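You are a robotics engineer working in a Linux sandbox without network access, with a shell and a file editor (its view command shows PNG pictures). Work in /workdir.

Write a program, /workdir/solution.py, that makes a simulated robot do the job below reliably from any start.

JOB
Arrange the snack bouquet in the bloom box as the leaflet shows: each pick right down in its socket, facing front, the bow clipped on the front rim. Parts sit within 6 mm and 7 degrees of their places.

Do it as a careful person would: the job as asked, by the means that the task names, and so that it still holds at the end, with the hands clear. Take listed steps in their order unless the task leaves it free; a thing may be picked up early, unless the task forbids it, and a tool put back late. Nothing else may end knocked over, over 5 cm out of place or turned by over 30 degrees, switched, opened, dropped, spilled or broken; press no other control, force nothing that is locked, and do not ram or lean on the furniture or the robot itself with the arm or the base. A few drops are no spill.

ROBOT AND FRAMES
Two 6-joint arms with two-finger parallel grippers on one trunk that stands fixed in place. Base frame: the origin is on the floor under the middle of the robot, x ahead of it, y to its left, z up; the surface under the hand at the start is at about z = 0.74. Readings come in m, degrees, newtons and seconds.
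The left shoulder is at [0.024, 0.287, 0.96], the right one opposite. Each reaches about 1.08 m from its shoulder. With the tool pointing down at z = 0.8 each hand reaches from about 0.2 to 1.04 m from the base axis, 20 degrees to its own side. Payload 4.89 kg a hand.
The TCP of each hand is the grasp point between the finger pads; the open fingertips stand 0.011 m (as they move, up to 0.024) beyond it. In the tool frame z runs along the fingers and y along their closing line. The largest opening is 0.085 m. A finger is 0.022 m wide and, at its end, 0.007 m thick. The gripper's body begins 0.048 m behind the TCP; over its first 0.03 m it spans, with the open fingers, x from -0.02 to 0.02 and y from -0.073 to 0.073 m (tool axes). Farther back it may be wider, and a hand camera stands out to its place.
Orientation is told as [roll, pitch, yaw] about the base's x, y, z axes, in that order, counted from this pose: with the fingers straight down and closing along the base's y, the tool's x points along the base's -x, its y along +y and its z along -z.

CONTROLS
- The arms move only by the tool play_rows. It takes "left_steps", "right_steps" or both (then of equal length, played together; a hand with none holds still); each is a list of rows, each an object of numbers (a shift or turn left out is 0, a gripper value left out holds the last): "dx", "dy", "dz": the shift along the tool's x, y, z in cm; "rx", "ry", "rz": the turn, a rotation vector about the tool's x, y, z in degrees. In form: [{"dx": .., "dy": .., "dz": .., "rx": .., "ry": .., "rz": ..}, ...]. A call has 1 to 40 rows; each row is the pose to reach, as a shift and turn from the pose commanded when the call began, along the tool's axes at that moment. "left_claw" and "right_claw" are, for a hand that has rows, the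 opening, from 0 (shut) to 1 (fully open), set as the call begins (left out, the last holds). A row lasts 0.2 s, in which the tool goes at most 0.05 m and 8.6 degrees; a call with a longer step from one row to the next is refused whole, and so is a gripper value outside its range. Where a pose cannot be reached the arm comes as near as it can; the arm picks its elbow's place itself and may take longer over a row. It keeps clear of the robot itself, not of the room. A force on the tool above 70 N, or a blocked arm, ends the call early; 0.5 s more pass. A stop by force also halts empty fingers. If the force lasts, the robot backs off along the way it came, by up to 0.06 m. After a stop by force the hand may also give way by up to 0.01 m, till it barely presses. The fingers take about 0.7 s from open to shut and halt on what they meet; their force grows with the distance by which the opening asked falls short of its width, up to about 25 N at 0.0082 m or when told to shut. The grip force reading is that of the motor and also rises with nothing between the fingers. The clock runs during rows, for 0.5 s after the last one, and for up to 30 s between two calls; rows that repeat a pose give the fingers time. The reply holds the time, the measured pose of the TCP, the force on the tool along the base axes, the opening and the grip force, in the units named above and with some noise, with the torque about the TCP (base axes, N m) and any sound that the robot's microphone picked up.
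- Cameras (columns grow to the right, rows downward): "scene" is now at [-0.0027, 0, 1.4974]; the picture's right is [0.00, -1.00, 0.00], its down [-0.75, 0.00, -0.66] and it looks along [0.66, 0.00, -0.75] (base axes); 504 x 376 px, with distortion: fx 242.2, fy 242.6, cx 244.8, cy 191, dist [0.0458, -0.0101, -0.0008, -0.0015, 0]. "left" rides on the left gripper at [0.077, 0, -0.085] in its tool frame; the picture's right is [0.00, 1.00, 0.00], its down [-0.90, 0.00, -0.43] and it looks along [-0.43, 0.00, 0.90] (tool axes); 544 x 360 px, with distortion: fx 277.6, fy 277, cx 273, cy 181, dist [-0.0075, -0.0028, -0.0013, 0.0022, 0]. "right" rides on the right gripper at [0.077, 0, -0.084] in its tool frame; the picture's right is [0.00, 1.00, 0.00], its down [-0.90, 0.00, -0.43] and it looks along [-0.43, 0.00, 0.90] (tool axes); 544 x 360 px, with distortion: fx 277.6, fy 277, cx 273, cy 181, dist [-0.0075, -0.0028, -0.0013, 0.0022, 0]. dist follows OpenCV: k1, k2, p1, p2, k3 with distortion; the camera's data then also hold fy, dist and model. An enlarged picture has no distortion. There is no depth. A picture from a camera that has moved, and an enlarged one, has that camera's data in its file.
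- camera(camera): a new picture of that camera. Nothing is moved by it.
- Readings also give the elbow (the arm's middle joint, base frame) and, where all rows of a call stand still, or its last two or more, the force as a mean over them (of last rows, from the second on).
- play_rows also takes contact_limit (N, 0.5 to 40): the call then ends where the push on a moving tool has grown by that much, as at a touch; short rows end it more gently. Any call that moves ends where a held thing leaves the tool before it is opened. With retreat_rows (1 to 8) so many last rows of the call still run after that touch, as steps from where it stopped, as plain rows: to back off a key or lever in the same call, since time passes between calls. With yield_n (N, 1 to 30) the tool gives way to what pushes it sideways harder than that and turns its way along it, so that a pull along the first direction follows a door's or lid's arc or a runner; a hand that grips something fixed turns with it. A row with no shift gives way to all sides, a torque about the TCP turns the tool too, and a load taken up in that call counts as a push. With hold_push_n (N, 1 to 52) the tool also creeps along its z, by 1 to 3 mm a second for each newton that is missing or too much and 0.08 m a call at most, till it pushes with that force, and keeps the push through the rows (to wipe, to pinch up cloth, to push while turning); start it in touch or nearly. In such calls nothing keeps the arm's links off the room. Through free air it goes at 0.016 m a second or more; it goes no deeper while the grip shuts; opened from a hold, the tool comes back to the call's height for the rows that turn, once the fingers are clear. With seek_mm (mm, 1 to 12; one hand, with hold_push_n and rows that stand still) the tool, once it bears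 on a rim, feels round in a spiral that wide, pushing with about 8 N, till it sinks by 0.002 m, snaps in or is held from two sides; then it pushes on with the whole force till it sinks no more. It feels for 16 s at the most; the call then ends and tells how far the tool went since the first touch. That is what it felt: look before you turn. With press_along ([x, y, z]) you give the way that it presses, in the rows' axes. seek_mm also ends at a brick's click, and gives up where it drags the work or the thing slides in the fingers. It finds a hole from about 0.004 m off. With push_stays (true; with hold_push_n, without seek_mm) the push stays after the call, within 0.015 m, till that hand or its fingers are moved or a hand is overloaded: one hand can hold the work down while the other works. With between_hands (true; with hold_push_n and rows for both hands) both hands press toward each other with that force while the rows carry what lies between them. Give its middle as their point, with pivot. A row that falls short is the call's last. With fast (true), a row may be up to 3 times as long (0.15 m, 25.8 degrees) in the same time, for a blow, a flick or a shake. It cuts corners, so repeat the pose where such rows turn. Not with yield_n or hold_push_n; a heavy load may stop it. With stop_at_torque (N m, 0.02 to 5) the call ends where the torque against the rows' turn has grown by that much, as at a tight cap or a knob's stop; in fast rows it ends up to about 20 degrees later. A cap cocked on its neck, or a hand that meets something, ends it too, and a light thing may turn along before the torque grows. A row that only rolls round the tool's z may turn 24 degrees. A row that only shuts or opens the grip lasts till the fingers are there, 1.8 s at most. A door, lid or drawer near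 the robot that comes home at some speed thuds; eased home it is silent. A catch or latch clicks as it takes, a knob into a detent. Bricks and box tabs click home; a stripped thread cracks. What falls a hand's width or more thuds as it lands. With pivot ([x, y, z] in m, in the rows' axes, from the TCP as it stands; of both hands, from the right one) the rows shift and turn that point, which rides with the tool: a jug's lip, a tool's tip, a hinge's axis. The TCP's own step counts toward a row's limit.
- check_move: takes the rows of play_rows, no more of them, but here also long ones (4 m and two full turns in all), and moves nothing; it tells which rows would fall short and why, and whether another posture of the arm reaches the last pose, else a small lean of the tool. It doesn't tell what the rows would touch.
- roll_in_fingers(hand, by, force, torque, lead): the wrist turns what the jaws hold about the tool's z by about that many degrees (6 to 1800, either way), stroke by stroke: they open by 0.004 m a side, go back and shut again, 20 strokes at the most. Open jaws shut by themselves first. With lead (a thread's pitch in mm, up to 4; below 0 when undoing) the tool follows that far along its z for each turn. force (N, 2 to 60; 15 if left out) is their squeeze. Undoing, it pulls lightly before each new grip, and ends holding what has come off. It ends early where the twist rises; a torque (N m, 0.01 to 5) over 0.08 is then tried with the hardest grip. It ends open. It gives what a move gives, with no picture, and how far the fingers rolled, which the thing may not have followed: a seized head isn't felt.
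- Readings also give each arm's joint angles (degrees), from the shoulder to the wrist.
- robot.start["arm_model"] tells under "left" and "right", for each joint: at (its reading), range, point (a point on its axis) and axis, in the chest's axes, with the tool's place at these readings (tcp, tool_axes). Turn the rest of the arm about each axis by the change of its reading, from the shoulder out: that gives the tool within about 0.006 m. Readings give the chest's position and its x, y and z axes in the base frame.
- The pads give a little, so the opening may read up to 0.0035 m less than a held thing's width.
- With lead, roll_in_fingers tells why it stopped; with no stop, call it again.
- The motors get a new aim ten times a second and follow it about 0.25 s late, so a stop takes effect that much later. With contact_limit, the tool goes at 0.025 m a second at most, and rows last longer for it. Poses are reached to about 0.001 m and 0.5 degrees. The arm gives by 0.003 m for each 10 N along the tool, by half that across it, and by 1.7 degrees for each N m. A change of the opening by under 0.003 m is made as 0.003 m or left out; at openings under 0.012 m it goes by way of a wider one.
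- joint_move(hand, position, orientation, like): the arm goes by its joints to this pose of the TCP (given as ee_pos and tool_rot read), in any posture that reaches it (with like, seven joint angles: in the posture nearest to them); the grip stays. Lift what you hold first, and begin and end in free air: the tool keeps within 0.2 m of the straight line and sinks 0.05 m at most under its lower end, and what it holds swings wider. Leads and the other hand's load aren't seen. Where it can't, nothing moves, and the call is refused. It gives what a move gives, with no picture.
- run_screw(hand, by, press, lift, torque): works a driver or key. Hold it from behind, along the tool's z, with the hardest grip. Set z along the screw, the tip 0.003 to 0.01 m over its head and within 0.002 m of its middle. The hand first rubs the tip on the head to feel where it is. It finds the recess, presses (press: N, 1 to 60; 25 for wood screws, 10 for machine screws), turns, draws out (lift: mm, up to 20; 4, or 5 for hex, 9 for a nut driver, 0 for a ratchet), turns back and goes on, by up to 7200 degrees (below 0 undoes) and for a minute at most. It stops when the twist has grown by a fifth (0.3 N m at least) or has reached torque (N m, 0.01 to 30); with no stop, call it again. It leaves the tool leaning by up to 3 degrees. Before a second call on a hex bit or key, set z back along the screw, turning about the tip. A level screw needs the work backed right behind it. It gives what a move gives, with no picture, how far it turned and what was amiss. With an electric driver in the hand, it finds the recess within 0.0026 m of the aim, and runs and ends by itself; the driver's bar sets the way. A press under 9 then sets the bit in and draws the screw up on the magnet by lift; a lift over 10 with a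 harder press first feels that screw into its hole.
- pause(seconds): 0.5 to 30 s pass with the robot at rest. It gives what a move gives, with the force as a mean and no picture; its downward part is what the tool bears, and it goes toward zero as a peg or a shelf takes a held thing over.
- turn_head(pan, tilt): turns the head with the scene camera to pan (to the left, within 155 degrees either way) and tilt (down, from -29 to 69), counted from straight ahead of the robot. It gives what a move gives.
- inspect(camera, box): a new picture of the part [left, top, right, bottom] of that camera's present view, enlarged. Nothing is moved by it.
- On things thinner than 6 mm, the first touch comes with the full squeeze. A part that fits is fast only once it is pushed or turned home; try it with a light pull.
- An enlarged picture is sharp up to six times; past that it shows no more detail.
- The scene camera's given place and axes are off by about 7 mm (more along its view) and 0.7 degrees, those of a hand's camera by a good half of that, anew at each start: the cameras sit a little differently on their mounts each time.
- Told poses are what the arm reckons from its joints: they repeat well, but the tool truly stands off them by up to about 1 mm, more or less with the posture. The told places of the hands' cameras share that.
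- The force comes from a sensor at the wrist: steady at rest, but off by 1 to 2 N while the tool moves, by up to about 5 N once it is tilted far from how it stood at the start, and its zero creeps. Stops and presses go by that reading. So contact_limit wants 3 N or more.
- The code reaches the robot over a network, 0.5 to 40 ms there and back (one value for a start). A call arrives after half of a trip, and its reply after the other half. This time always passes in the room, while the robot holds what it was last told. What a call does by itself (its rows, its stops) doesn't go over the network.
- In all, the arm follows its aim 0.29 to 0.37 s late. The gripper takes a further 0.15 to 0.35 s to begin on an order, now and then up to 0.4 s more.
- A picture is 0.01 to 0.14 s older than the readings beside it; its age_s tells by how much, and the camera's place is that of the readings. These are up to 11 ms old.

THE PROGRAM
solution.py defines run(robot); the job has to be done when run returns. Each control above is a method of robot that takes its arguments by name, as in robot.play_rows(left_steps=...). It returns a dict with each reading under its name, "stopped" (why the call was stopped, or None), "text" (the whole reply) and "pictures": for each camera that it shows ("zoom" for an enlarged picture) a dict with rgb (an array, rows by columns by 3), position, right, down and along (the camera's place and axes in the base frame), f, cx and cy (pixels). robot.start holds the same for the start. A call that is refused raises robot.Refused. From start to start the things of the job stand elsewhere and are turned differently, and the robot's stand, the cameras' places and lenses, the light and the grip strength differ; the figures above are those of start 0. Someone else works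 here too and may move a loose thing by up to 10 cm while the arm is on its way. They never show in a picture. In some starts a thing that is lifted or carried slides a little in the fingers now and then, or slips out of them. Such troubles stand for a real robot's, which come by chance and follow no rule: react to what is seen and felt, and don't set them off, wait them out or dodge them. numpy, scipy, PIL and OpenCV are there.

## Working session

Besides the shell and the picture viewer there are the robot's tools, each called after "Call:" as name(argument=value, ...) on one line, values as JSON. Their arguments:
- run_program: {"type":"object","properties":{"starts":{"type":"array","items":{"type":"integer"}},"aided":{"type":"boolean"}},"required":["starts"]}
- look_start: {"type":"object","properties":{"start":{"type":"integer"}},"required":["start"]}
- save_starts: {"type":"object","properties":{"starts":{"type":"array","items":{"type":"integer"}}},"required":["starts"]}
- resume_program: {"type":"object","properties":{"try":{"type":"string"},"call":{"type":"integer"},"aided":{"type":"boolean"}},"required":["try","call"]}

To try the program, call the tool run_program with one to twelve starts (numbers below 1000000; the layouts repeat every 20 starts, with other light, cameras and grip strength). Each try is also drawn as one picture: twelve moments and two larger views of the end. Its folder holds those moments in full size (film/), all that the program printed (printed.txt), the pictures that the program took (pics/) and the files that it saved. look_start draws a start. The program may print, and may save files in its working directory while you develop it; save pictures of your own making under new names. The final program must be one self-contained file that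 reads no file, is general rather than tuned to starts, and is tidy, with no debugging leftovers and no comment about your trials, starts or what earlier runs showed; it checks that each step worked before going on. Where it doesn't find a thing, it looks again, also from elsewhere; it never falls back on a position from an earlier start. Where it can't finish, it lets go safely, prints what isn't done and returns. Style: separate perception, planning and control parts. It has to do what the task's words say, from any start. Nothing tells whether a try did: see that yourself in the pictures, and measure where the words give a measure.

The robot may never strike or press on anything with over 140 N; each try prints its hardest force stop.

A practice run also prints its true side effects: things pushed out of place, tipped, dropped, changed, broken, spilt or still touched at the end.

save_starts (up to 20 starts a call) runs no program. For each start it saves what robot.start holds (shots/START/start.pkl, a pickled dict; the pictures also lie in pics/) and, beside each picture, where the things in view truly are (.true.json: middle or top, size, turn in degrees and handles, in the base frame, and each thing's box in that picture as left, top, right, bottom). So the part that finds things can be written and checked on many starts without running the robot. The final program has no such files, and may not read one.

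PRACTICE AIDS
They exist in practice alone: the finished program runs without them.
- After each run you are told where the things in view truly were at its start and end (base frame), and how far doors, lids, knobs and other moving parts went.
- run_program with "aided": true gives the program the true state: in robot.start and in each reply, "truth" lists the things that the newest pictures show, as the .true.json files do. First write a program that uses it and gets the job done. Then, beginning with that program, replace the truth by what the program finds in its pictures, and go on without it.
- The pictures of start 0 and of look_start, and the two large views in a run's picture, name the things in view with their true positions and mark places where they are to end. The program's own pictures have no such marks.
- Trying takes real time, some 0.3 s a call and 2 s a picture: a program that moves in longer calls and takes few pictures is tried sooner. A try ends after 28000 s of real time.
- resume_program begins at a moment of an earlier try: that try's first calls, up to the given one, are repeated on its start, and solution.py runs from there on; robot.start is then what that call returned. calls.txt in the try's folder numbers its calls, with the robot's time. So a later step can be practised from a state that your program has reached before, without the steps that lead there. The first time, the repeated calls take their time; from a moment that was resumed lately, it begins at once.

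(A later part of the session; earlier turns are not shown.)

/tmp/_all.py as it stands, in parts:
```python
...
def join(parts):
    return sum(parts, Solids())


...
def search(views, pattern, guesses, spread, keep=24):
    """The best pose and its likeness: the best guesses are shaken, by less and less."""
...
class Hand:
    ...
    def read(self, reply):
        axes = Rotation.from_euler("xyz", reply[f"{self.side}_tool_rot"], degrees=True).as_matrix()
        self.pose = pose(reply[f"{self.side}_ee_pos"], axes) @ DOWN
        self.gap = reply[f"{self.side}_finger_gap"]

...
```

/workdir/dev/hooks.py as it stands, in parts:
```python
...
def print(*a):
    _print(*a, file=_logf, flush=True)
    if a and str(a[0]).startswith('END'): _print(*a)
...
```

```bash
cd /workdir && ls; ls runs 2>/dev/null | tail -12; cat dev/exp_probe.py dev/exp_bow.py dev/mkres.py dev/sl.sh; cat dev/lib.py
```

```text
build.sh
dev
m0.png
m1.png
pics
runs
shots
solution.py
src
start0
tab.py
v.png
v2.png
020_start21
020_start22
020_start23
020_start27
020_start29
020_start31
020_start34
020_start36
020_start5
021_start5
022_start36
023_start36
def go(job):
    W=job.world;hand=job.hands[1] if abs(job.hands[1].pose[1,3])<.4 else job.hands[0]
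    seat=W.box.pose@LEAFLET[-1][0][1]
    def tool(y,z,lean,x=0): 
        Ts=np.array([seat@shift(x,y,z)@turn('x',lean)@shift(y=.011)@turn('z',90+s)@DOWN@shift(z=-fingertip(0)) for s in (0,180)])
        return Ts[np.argmin(Ts[:,2,0]*-1*0+ (Ts[:,:3,0]@seat[:3,1]))]
    hand.line(pose(UP*.02)@hand.pose);hand.fingers(0)
    hand.line(tool(-.02,.02,40))
    for x,y in ((0,-20),(0,-16),(0,-12),(0,-8),(0,-4),(0,-1),(0,2),(.018,-12),(.018,-8)):
        hand.line(tool(y*MM,.008,40,x));f0=hand.force()
        r=hand.feel(tool(y*MM,-.025,40,x),MM,5);m=untwist(inv(tool(y*MM,0,40,x))@hand.pose)
        _print(x,y,r,'z',((hand.pose-tool(y*MM,0,40,x))[:3,3]@seat[:3,:3]*1000).round(1),(hand.force()-f0)@seat[:3,:3])
        hand.line(tool(y*MM,.008,40,x))
    hand.line(tool(-.002,.008,40));hand.feel(tool(-.002,-.01,40),MM,5);T=hand.pose;f0=hand.force()
    for d in (2,4,6):
        hand.play((pose(UP*-.002)@hand.pose)[None]);_print('cmd',d,((hand.pose-T)[:3,3]@seat[:3,:3]*1000).round(1),(hand.force()-f0)@seat[:3,:3])
    hand.line(tool(-.02,.02,40))
def go(job):
    W = job.world; part = [p for p in W.parts if p.model is BOW][0]; hand = part.carrier; helper = W.other(hand); box = W.box
    seat = LEAFLET[-1][0][1]; place = box.pose @ seat
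    pts = apply(place, spots((-9, 9), (-5, 5), (-10, 10)))
    tools = sights(pts.mean(0), np.arange(0, 360, 5), (35, 45, 55, 65), (0.2, 0.24, 0.3, 0.36))
    cost = W.carrier(helper).strain(tools[:, None], 0.015, 0.03)
    eyes = (tools @ CAMERA)[:, :3, 3]; scr = hand.solids()
    cost = cost + 30 * np.abs(unit(eyes - place[:3, 3]) @ place[:3, 1] - 0.25) + [20 * scr.hide(e, pts).mean() for e in eyes]
    job.move(helper, tools[cost.argmin()])
    T0 = hand.pose.copy(); F0 = hand.force()
    def rep(tag):
        F = hand.force() - F0; R = place[:3, :3]
        _p(tag, 'bow', untwist(inv(place) @ part.pose)[:3] * 1000, np.degrees(untwist(inv(place) @ part.pose)[3:]), 'F', F @ R, 'M', np.array(LOG['last'][hand.side + '_ft_torque']) @ R)
    rep('start'); helper.view(pts, 0.02, Solids()); hand.view(pts, 0.02, Solids())
    for k in range(4, 28, 2):
        hand.play(np.array([hand.pose @ pose(hand.pose[:3, :3].T @ (-UP * (4 if k == 4 else 2) * MM))] * 2)); rep(k)
        if k % 6 == 0 or k == 26: helper.view(pts, 0.02, Solids())
    hand.view(pts, 0.02, Solids())
"""mkres.py RUN VIEW main : builds solution.py with the world of that view embedded; main has go(job)"""
import sys,pickle,base64,glob,subprocess
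run,view,main=sys.argv[1:4]
d=sorted(glob.glob(f'/workdir/runs/{run}*'))[0]
v=pickle.load(open(f'{d}/v{int(view):03d}.pk','rb'));e=pickle.load(open(d+'/end.pk','rb'))
blob=base64.b64encode(pickle.dumps(dict(world=v['world'],clutter=e['clutter'],mounts=e['mounts']))).decode()
open('/workdir/dev/_res.py','w').write(f'''
import base64
_S = pickle.loads(base64.b64decode("{blob}"))
KINDS = {{k.name: k for k in (PINK_DAISY, WHITE_DAISY, OWL, GREETING, COCONUT, WAFER, MONEY, BOW, BOX, RACKS[0][0], RACKS[1][0])}}
def run(robot):
    spy = Spy(robot); spy.start = dict(robot.pause(seconds=0.5)); spy.start['pictures'] = {{}}
    for n in ('scene', 'left', 'right'): spy.start['pictures'][n] = list(robot.camera(camera=n)['pictures'].values())[0]
    job = Job(spy); W = job.world; by = {{h.side: h for h in W.hands}}; by[None] = None
    for n, T, c in _S['world']['things']:
        if c == 'bloom box': T = min((s for st in LEAFLET for k, s in st), key=lambda s: apart(s, T)[0])
        t = Thing(KINDS[n], T, by[c])
        if n == 'bloom box': W.box = by[n] = t
        elif 'rack' in n: W.racks.append(t); by[n] = t
        else: W.parts.append(t)
    W.bare = _S['world']['bare']; W.missing = [(KINDS[n], p) for n, p in _S['world']['missing']]
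    W.clutter = Solids(*_S['clutter'], [''] * len(_S['clutter'][1]))
    for h in W.hands: h.eye.mount = _S['mounts'][h.side]; h.held_gap = h.gap
    try: go(job)
    except Exception: traceback.print_exc(file=_logf)
    _dump(); print('END')
'''+open(f'/workdir/dev/{main}.py').read())
subprocess.run(['/workdir/build.sh','_res'])
#!/bin/bash
# short log
d=$(ls -d /workdir/runs/$1* | head -1)
grep -v ' fit v\|route [0-9]\|set_in [lr]\|gauge [lr]\|closed\| take [lr]\|EXC in\|touch, left' $d/log.txt | cut -c1-${2:-150}
import glob,pickle,time,sys
_src=''.join(open(f).read() for f in sorted(glob.glob('/workdir/src/*.py')))
open('/tmp/_all.py','w').write(_src)
exec(compile(_src,'/tmp/_all.py','exec'))
np.set_printoptions(precision=2,suppress=True,linewidth=170)
def rpy(p,r): return pose(p,Rotation.from_euler('xyz',r,degrees=True).as_matrix())@DOWN
def ld(f,cam=None,known=None):
    p=pickle.load(open(f,'rb'));k=Solids() if known is None else known
    if 'ee' in p:k=k+gripper(p['gap']).grown(.001).at(rpy(p['ee'],p['rot']))
    v=View(p,cam or Camera(),k);v.raw=p;return v
def draw(v,solids,T=np.eye(4),im=None,sc=2,col=(255,255,0),step=1.5*MM):
    if im is None:im=cv2.resize(np.clip(v.image*180,0,255).astype(np.uint8)[:,:,::-1],None,fx=sc,fy=sc,interpolation=cv2.INTER_CUBIC)
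    s=solids.at(T);s=Solids(s.poses,s.halves,np.where(s.colours=='','x',s.colours))
    P,_,_=outline(s,edge_points(s,step),Solids(),v.pose[:3,3]);P=P[apply(inv(v.pose),P)[:,2]>.01]
    for u in (v.project(P)+.5)*sc-.5:cv2.circle(im,(int(round(u[0])),int(round(u[1]))),0 if sc<2 else 1,col,-1)
    return im
def mont(ims,cols,out='/workdir/v.png',sc=1,rot=True):
    ims=[i[::-1,::-1] if rot else i for i in ims]
    h=max(i.shape[0] for i in ims);w=max(i.shape[1] for i in ims)
    ims=[cv2.copyMakeBorder(np.ascontiguousarray(i),0,h-i.shape[0],0,w-i.shape[1],0) for i in ims]
    while len(ims)%cols: ims.append(np.zeros_like(ims[0]))
    m=np.vstack([np.hstack(ims[i:i+cols]) for i in range(0,len(ims),cols)])
    if sc!=1:m=cv2.resize(m,None,fx=sc,fy=sc,interpolation=cv2.INTER_CUBIC if sc>1 else cv2.INTER_AREA)
    cv2.imwrite(out,m)
def yaw(T): return np.degrees(np.arctan2(T[1,0],T[0,0]))
def tbox(truth):
    t=[t for t in truth if t['name']=='bloom box'][0];return shift(*t['centre'][:2],TABLE)@turn('z',t['yaw'])
def track(truth,i):
    if i==0:t=[t for t in truth if t['name']=='greeting pick'][0];return shift(*t['centre'][:2],TABLE)@turn('z',t['yaw'])@shift(-.048,-.03)
    w=[t for t in truth if t['name']=='wafer pick'];return shift(*np.mean([t['centre'][:2] for t in w],0),TABLE)@turn('z',w[0]['yaw'])@shift(0,.039)
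_CAMS={}
def lv(run,n,cam=None):
    """view n of a run folder"""
    d=pickle.load(open(f'{rdir(run)}/v{n:03d}.pk','rb'));p=dict(d['pic']);p['rgb']=cv2.imdecode(np.frombuffer(p['png'],np.uint8),1)
    c=cam or Camera()
    if cam is None: c.mount=d['mount']
    c.casts=list(d['casts'][:-1]);v=View(p,c,Solids(*d['known']),d['slack']);v.raw=d;v.id=n;return v
def rdir(run): return run if '/' in str(run) else sorted(glob.glob(f'/workdir/runs/{run}*'))[0]
def groups(views,pattern,T,blur): return [(n,w,round(float(likeness(views,[(n,w,p)],T[None],blur)[0]),2)) for n,w,p in pattern]
KINDS={k.name:k for k in (PINK_DAISY,WHITE_DAISY,OWL,GREETING,COCONUT,WAFER,MONEY,BOW,BOX,RACKS[0][0],RACKS[1][0])}
class H:
    def __init__(s,side,p=None,gap=.085):
        s.side=side;s.arm=Arm(side);s.gap=gap;s.trail=[];s.home=shift(.4,.62*s.arm.sign,1.12)@DOWN;s.pose=s.home if p is None else p
    solids=Hand.solids
def world_of(w,hands=None,clutter=None):
    W=World([H(k,*(hands[k] if hands else ())) for k in ('left','right')]);by={h.side:h for h in W.hands};by[None]=None
    for n,T,c in w['things']:
        t=Thing(KINDS[n],T,by[c])
        if n=='bloom box':W.box=by[n]=t
        elif 'rack' in n:W.racks.append(t);by[n]=t
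        else:W.parts.append(t)
    W.bare=w['bare'];W.missing=[(KINDS[n],p) for n,p in w['missing']]
    W.clutter=Solids() if clutter is None else Solids(*clutter,['']*len(clutter[1]))
    return W
def endw(run):
    e=pickle.load(open(rdir(run)+'/end.pk','rb'));return world_of(e['world'],None,e['clutter'])
def resid(v,solids,T,im=None,sc=2,reach=3,step=3*MM):
    """draws matched edge points: green <1px, yellow else, red none; returns im, list"""
    if im is None:im=cv2.resize(np.clip(v.image*180,0,255).astype(np.uint8)[:,:,::-1],None,fx=sc,fy=sc,interpolation=cv2.INTER_CUBIC)
    cam=inv(T)@v.pose;P,A,C=outline(solids,edge_points(solids,step),v.known.at(inv(T)),cam[:3,3]);L=apply(inv(cam),P);u=v.pixels(L)
    k=((u>6)&(u<np.array(v.hue.shape[::-1])-7)).all(1);P,A,C,L,u=P[k],A[k],C[k],L[k],u[k]
    if not len(P): return im,(P,C,np.zeros(0))
    n,o=match_edges(v,L,A@cam[:3,:3],C,reach)
    for p,oo in zip((u+.5)*sc-.5,o):cv2.circle(im,(int(round(p[0])),int(round(p[1]))),1,(0,0,255) if np.isnan(oo) else (0,255,0) if abs(oo)<1 else (0,255,255) if oo>0 else (255,100,0),-1)
    return im,(P,C,o*L[:,2]/v.f*1000)
def crop(im,v,P,sc=2,m=10):
    u=v.project(P)*sc;a=np.clip(u.min(0)-m,0,None).astype(int);b=(u.max(0)+m).astype(int);return im[a[1]:b[1],a[0]:b[0]]
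import re
def at_line(run,line,after=False):
    """world at the last view before a log line (or the first after it)"""
    L=open(rdir(run)+'/log.txt').read().split('\n');t=int(re.match(r' *(\d+)',[l for l in L[:line] if re.match(r' *\d+ c',l)][-1])[1])
    fs=sorted(glob.glob(rdir(run)+'/v*.pk'));lo,hi=0,len(fs)-1
    while lo<hi:
        m=(lo+hi+1)//2
        if pickle.load(open(fs[m],'rb'))['t']<=t+.5: lo=m
        else: hi=m-1
    d=pickle.load(open(fs[lo+after],'rb'));e=pickle.load(open(rdir(run)+'/end.pk','rb'));W=world_of(d['world'],d['hands'],e['clutter']);W.truth=d['truth'];W.n=lo+after+1
    return W
def blockers(W,hand,tool,gap,*without,load=Solids(),lim=.003):
    q=hand.arm.joints(tool[None])
    if not hand.arm.allows(q)[0]: return 'reach %s'%q[0].round()
    items=[(t.model.name+('@'+(t.carrier.model.name[:5] if isinstance(t.carrier,Thing) else 'hand') if t.carrier else ''),t.solids()) for t in [W.box]+W.racks+W.parts if t not in without and t.carrier not in without]+[('clutter',W.clutter),('table',TABLETOP),('trunk',TRUNK)]
    r=[(n,Mover(hand.arm,gripper(gap)+load,s).room(q,.02)[0]) for n,s in items if len(s)]
    return ' '.join('%s:%.0f'%(n,x*1000) for n,x in r if x<lim)
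```

```bash
cd /workdir && cat dev/t_feas.py dev/gauges.py dev/t_loose.py dev/t_pres.py dev/main_loose.py
```

```text
"""feasibility of all fetches in leaflet order on recorded layouts"""
exec(open('/workdir/dev/lib.py').read())
def fresh(r):
    e=pickle.load(open(r+'/end.pk','rb'));d=pickle.load(open(sorted(glob.glob(r+'/v*.pk'))[25],'rb'));W=world_of(d['world'],None,e['clutter'])
    W.parts=[Thing(k,p,R) for R,(_,pl) in zip(W.racks,RACKS) for k,p in pl];return W
def layouts():
    o={}
    for r in sorted(glob.glob('/workdir/runs/0*')):
        if glob.glob(r+'/end.pk') and len(glob.glob(r+'/v*.pk'))>26 and int(r[14:17]) not in (12,13,14,17,18,21,22,23): o[int(r.split('start')[1])%20]=r
    return dict(sorted(o.items()))
if __name__=='__main__':
  for s,r in layouts().items():
    try: W=fresh(r)
    except Exception as e: print(s,r,e);continue
    out=[];t=time.time()
    for step in LEAFLET:
        for kind,seat in (ordered(W,step) if 'ordered' in globals() else step):
            c,h,g,p=min(((*plan_fetch(W,p,seat),p) for p in W.racked(kind)),key=lambda x:x[0]);out.append('%s%3.1f'%(h.side[0],c) if np.isfinite(c) else 'XXXX')
            p.carrier,p.local=W.box,seat
    print('%2d'%s,' '.join(out),round(time.time()-t,1))
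"""index of gauge view triples: (run, first view, kind, side, local before, local after)"""
exec(open('/workdir/dev/lib.py').read())
out=[]
for r in sorted(glob.glob('/workdir/runs/0[2-9]*')):
    L=open(r+'/log.txt').read().split('\n')
    for i,l in enumerate(L):
        if 'gauge moved' in l:
            m=re.search(r'fit v(\d+)-(\d+) .* sh ([\d.]+)',L[i-1]);a,b=int(m[1]),int(m[2])
            try: d0=pickle.load(open(f'{r}/v{b:03d}.pk','rb'));d1=pickle.load(open(f'{r}/v{b+1:03d}.pk','rb'))
            except Exception: continue
            t0=[t for t in d0['world']['things'] if t[2] in('left','right')];t1=[t for t in d1['world']['things'] if t[2] in('left','right')]
            if not t0 or not t1 or t0[0][2]!=t1[0][2]: continue
            nxt=' '.join(L[i+1:i+9]);ok='Trouble' not in nxt
            out.append(dict(run=r,a=a,b=b,kind=t0[0][0],side=t0[0][2],before=t0[0][1],after=t1[0][1],share=float(m[3]),ok=ok,line=i+1,hand=d0['hands'][t0[0][2]]))
pickle.dump(out,open('/workdir/dev/gauges.pk','wb'));print(len(out))
"""find_loose on all recorded hunts and studies that have a truth"""
import sys
exec(open('/workdir/dev/lib.py').read())
cases=[]
for r in sorted(glob.glob('/workdir/runs/0[1-9]*')):
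    if not glob.glob(r+'/log.txt'): continue
    seen=set()
    for l in open(r+'/log.txt'):
        m=re.search(r'find_(?:lying|loose) v(\d+)-(\d+) (.*) -> \(<\[(.*?)\] (\S+)> ([\d.]+)',l)
        if not m: continue
        p=np.array(m[4].split(),float);key=(m[3],tuple((p//25).astype(int)))
        if key in seen: continue
        seen.add(key);cases.append((r,int(m[1]),int(m[2]),m[3],p,float(m[6])))
def one(c):
    r,a,b,k,p,sc=c;kind=KINDS[k];V=[lv(r,n) for n in range(a,b+1)];d=V[-1].raw
    if not d['truth']: return
    W=world_of(d['world'],d['hands']);tr=sum((v.raw['truth'] for v in V),[])
    known=[q for q in W.parts if q.carrier is not None]
    alike=join(q.solids() for q in known)+W.things().only('socket','holder')
    A=np.array([np.eye(3)-np.outer(v.pose[:3,2],v.pose[:3,2]) for v in V]);place=np.linalg.solve(A.sum(0),np.einsum('nij,nj->i',A,[v.pose[:3,3] for v in V]))
    t=time.time();T,s=find_loose([v.masked(alike.grown(.002)) for v in V],kind,place,.17 if V[0].f<500 else .08)
    C=kind.solids.corners();mid=apply(T,(C.min(0)+C.max(0))/2)
    ts=[x for x in tr if x['name'].startswith(k)];e=min([np.linalg.norm(mid-x['centre']) for x in ts],default=9)
    free=[x for x in ts if all(np.linalg.norm(apply(q.pose,(C.min(0)+C.max(0))/2)-x['centre'])>.012 for q in known)]
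    print(r[14:].replace('_start','/'),a,k[:7],'old %.2f new %.2f err %.0f'%(sc,s,e*1000),'free',len(free)>0,'pitch %.0f roll %.0f'%(np.degrees(np.arcsin(T[2,2])),np.degrees(np.arctan2(T[2,0],-T[2,1]))),'%.0fs'%(time.time()-t),flush=True)
    return T,V
if __name__=='__main__':
    for c in cases[int(sys.argv[1])::int(sys.argv[2])]:
        try: one(c)
        except Exception as e: print(c[:4],repr(e)[:80])
exec(open('/workdir/dev/lib.py').read())
import collections
R=collections.defaultdict(list)
def mid(p): C=p.model.solids.corners();return apply(p.pose,(C.min(0)+C.max(0))/2)
def there(p,tr): return any(x['name'].startswith(p.model.name.replace('bow','clip-on')) and np.linalg.norm(mid(p)-x['centre'])<.016 for x in tr)
for r in sorted(glob.glob(sys.argv[1] if len(sys.argv)>1 else '/workdir/runs/020*')):
    L=open(r+'/log.txt').read().split('\n');done=set()
    for i,l in enumerate(L):
        what='audit' if re.search(r' audit $',l) else 'rack' if ' examine ' in l else None
        if not what: continue
        m=[re.search(r'fit v(\d+)-(\d+)',x) for x in L[i:i+8]];m=[x for x in m if x]
        if not m: continue
        a,b=int(m[0][1]),int(m[0][2]);V=[lv(r,n) for n in range(a,b+1)];d=V[-1].raw;tr=sum((v.raw['truth'] or [] for v in V),[])
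        if what=='rack': d=pickle.load(open(f'{r}/v{b+1:03d}.pk','rb'))
        W=world_of(d['world'],d['hands'])
        if what=='audit':
            n=len(W.load(W.box))
            if n in done: continue
            done.add(n);st=max(k for k,s in enumerate(LEAFLET) for kk,_ in s if any(p.model is kk for p in W.load(W.box)))
            parts=[]
            for kk,s in sum(LEAFLET[st:st+2],[]):
                parts.append(([p for p in W.load(W.box) if apart(p.local,s)[0]<.02] or [Thing(kk,s,W.box)])[0]);parts[-1].local=s
        else: parts=W.load([k for k in W.racks if k.model.name in l][0])
        for p in parts:
            s=presence(V,p,W.things(p,*W.hands));R[what,p.model.name,there(p,tr)].append((round(s,2),r[-2:],a))
for k in sorted(R):
    v=sorted(R[k],reverse=not k[2]);print(k,len(v),' '.join('%.2f(%s/%d)'%x for x in v[:4]),'med',v[len(v)//2][0])
def run(robot):
    job = Job(Spy(robot)); t0 = time.process_time(); W = job.world
    try:
        job.survey(); _dump()
        racked = W.racked; W.racked = lambda kind: racked(kind) if kind is BOW else []
        for kind in [p.model for p in W.load(None)] + [k for k, _ in W.missing] + [BOW]:
            job.place(*[e for e in job.empty_seats(LEAFLET) if e[0] is kind][0]); _dump()
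        for h in job.hands: job.rest(h)
        job.audit()
    except Exception: traceback.print_exc(file=_logf)
    _dump()
    print('END', [p.model.name for p in W.load(W.box)], 'cpu', time.process_time() - t0)
```

```bash
cd /workdir && for r in runs/020*; do echo == $r; grep -n -B3 'STOP' $r/log.txt | grep -v ' fit v\|^--' | cut -c1-130 | grep -B1 'STOP' | grep -v '^--' | sed 's/  */ /g' | cut -c1-110; done 2>&1 | head -90
```

```text
== runs/020_start20
356- 1767 c742 closed right 0.0 19.9 [0.3, -1.5, -2.0]
357: 1777 c744 STOP stopped in row 2 (right hand): the force on the tool passed its limit at 70 N (the reading
== runs/020_start21
== runs/020_start22
744- 2566 c1075 closed left 0.0 26.5 [0.5, 0.2, 0.6]
745: 2570 c1077 STOP stopped in row 8 (right hand): the held thing left the tool; the commanded pose is now th
== runs/020_start23
== runs/020_start27
54- 279 c122 gauge moved [ 0.59 -0.5 0.69] [-0.06 0.04 0.12] gap 7.2
55: 288 c125 STOP stopped in row 10 (right hand): the held thing left the tool; the commanded pose is now the 
719- 2240 c784 set_in left money
720: 2247 c787 STOP stopped in row 8 (left hand): the held thing left the tool; the commanded pose is now the 
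750- 2368 c831 gauge moved [ 0.47 -0.1 0.28] [-0.07 -0.31 0.06] gap 1.2
751: 2375 c833 STOP stopped in row 8 (left hand): the held thing left the tool; the commanded pose is now the 
814- 2624 c933 gauge left money
815: 2629 c935 STOP stopped in row 5 (right hand): the held thing left the tool; the commanded pose is now the
== runs/020_start29
== runs/020_start31
== runs/020_start34
91- 490 c199 gauge moved [-1.08 -5.18 -0.34] [0.44 0.04 1.34] gap 4.1000000000000005
92: 509 c205 STOP stopped in row 4 (right hand): the held thing left the tool; the commanded pose is now the m
== runs/020_start36
161- 802 c330 set_in right greeting
162: 805 c331 STOP stopped in row 13 (right hand): the held thing left the tool; the commanded pose is now the
== runs/020_start5
40- 234 c102 set_in right white daisy
41: 236 c103 STOP stopped in row 4 (right hand): the held thing left the tool; the commanded pose is now the m
325- 1654 c633 set_in left coconut
326: 1658 c635 STOP stopped in row 6 (left hand): the held thing left the tool; the commanded pose is now the 
339- 1697 c649 plan_rescue coconut -> (right <[ 0. -25. 77.] 0> 0.038 0.052) 
340: 1726 c657 STOP stopped in row 25 (right hand): the arm was blocked (forearm on something outside); the co
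```

```bash
cd /workdir && grep -A22 'set_in .* bow' runs/020_start20/log.txt | cut -c1-170 | tail -24; grep -B1 -A3 'force \[' runs/020_start29/log.txt | cut -c1-150 | sed -n 1,24p; grep -h -m1 -o 'as much as was asked.*' -r runs/020_start29/*.txt | head -2 | cut -c1-600
```

```text
 1706 c713   set_in right bow
 1712 c716    gauge right bow
 1723 c722     fit v148-150 -> Fit([496.86 -85.82 831.58] -30.1 sh 0.38 n 101) 
 1723 c722     fit v148-150 -> Fit([499.66 -80.14 830.06] -31.4 sh 0.73 n 211) 
 1723 c722     fit v148-150 -> Fit([499.68 -80.11 829.97] -31.4 sh 0.73 n 211) 
 1723 c722     fit v148-150 -> Fit([499.66 -80.11 830.06] -31.5 sh 0.72 n 211) 
 1723 c722    gauge moved [-0.3   0.16 -0.  ] [ 0.73  1.89 -1.57] gap 56.800000000000004
 1729 c723    route 5 0.15 0.4s [30. 30.]
 1738 c728    fit v151-151 -> Fit([688.87  -6.38 740.  ] 38.6 sh 0.86 n 126) 
 1742 c731    fit v152-152 -> Fit([689.72  -6.54 740.  ] 38.2 sh 0.97 n 37) 
 1752 c736    fit v153-153 -> Fit([723.53 -48.36 821.39] 38.5 sh 0.95 n 36) 
 1752 c736    fit v153-153 -> Fit([723.54 -48.38 821.53] 38.5 sh 0.95 n 36) 
 1752 c736    fit v153-153 -> Fit([723.55 -48.4  821.66] 38.5 sh 0.95 n 36) 
 1752 c736    fit v153-153 -> Fit([723.51 -48.53 827.25] 37.8 sh 0.00 n 0) 
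 1752 c736    fit v153-153 -> Fit([723.51 -48.55 830.25] 37.8 sh 0.00 n 0) 
 1752 c736    fit v153-153 -> Fit([723.51 -48.58 833.25] 37.8 sh 0.00 n 0) 
 1752 c736    fit v153-153 -> Fit([723.5  -48.61 836.24] 37.8 sh 0.00 n 0) 
 1752 c736    find_slid v153-153 bow -> Fit([723.53 -48.36 821.39] 38.5 sh 0.95 n 36) 
 1752 c736    height 13.384379312439298
 1764 c739    press_down right bow
 1764 c740     fit v154-154 -> Fit([722.76 -49.91 805.39] 38.4 sh 0.09 n 4) 
 1764 c740     fit v154-154 -> Fit([724.31 -48.66 809.02] 38.1 sh 0.09 n 4) 
 1764 c740     fit v154-154 -> Fit([724.43 -48.38 815.02] 38.0 sh 0.48 n 20) 
  207 c92    fit v33-33 -> Fit([691.48 -78.24 740.  ] -137.2 sh 0.86 n 405) 
  213 c96    force [-0.1 -0.1 -0.2]
  221 c98    force [ 0.6 -0.9  3.2]
  226 c99    touch, left [-0.23 -0.34  9.18] F [0.9, 0.5, 1.4] gap 0.0076
  231 c101  fill white daisy
  231 c101   take right white daisy
--
  283 c125    fit v39-39 -> Fit([690.99 -78.28 740.  ] -137.2 sh 0.85 n 382) 
  290 c129    force [0.5 0.1 0.6]
  298 c131    force [0.9 0.9 3.7]
  302 c132    touch, left [0.14 0.82 9.75] F [1.1, 0.0, 0.3] gap 0.0076
  307 c134  fill pink daisy
  307 c134   take right pink daisy
--
  557 c226    fit v64-64 -> Fit([692.18 -79.01 740.  ] -137.1 sh 0.91 n 170) 
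  564 c230    force [ 0.5 -0.6  0. ]
  571 c232    force [ 0.2 -1.1  3.9]
  576 c233    touch, left [4.19 0.35 7.9 ] F [0.7, -0.9, 1.6] gap 0.0076
  581 c235  hunt pink daisy
  606 c245   find_lying v65-67 pink daisy -> (<[ 481. -379.  768.] 102> 0.724) [5s]
--
  713 c284    fit v79-79 -> Fit([692.14 -78.85 740.  ] -137.2 sh 0.84 n 253) 
  719 c288    force [ 0.9 -0.3  0.2]
  727 c290    force [-1.2 -2.4  3.1]
```

```bash
cd /workdir && cat > /tmp/drag.py <<'E'
import re,glob,numpy as np
for r in sorted(glob.glob('/workdir/runs/020*')):
    L=open(r+'/log.txt').read().split('\n');o=[];last=None
    for i,l in enumerate(L):
        m=re.search(r'force \[(.*)\]',l)
        if 'set_in' in l and 'EXC' not in l: last=None;k=l.split()[-1][:3]
        if m:
            f=np.array(m[1].split(),float)
            if last is not None:
                t=re.search(r'left \[(.*?)\] F \[(.*?)\]',L[i+1]);o.append('%s%.1f'%(k,(f-last)[2]));last=None
            else: last=f
    print(r[-2:],' '.join(o))
E
python3 /tmp/drag.py; ls runs/020_start29 | grep -v '^v' ; sed -n 120,126p runs/020_start29/calls.txt | cut -c1-300
```

```text
20 dai0.9 dai2.2 dai4.3 dai3.2 dai4.9 owl5.1 gre4.8 owl3.2 waf1.9 waf4.4 coc4.8 coc3.7 mon3.3 mon3.5 mon3.8
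21 dai4.6 dai2.4 dai2.5 owl3.6 gre3.7 owl2.5 waf3.3 waf3.1 coc1.5 coc4.3 mon3.6 mon4.3 mon2.8
22 dai1.7 dai3.4 dai4.0 dai4.5 owl3.8 owl3.3 waf4.1 waf-1.2 coc3.5 coc1.7 mon2.4 mon4.0 mon4.6
23 dai4.3 dai3.8 dai3.5 dai4.7 owl3.7 gre2.7 owl1.7 waf2.8 waf1.6 coc3.5 coc5.2 mon3.4 mon2.6 mon2.7
27 dai4.0 dai2.6 owl4.2 gre2.7 owl3.9 waf4.4 waf3.2 coc3.0 mon3.8 mon4.5 mon2.2
29 dai3.4 dai3.1 dai3.9 dai2.9 owl4.3 gre3.2 owl1.6 waf5.2 waf4.7 coc1.7 coc1.7 mon3.4 mon2.9 mon3.1
31 dai3.3 dai2.6 dai2.5 dai4.4 owl2.2 gre3.5 owl3.2 waf1.5 waf3.1 coc4.2 coc2.0 mon3.9 mon4.7 mon3.8
34 dai1.5 dai2.7 dai4.7 dai3.2 owl4.0 gre2.0 owl3.9 waf3.5 waf4.3 coc3.9 coc3.4 mon4.5 mon4.3 mon3.0
36 dai5.7 dai2.1 dai-0.5 dai3.6 dai1.7 owl4.5 gre5.1 owl4.7 waf2.4 waf4.6 coc3.8 coc3.1 mon2.0 mon2.3 mon2.3
t5 dai2.7 dai3.8 dai4.0 owl3.6 owl2.7 gre3.0 owl2.4 waf2.7 waf2.6 coc2.8 coc2.9 mon4.4 mon5.2 mon4.2
calls.txt
end.pk
film
film.png
log.txt
pics
printed.txt
solution.py
120 273.8 s inspect
121 278.7 s play_rows
122 281.5 s play_rows
123 281.6 s inspect
124 283.4 s play_rows
125 283.5 s inspect
126 285.9 s play_rows
```

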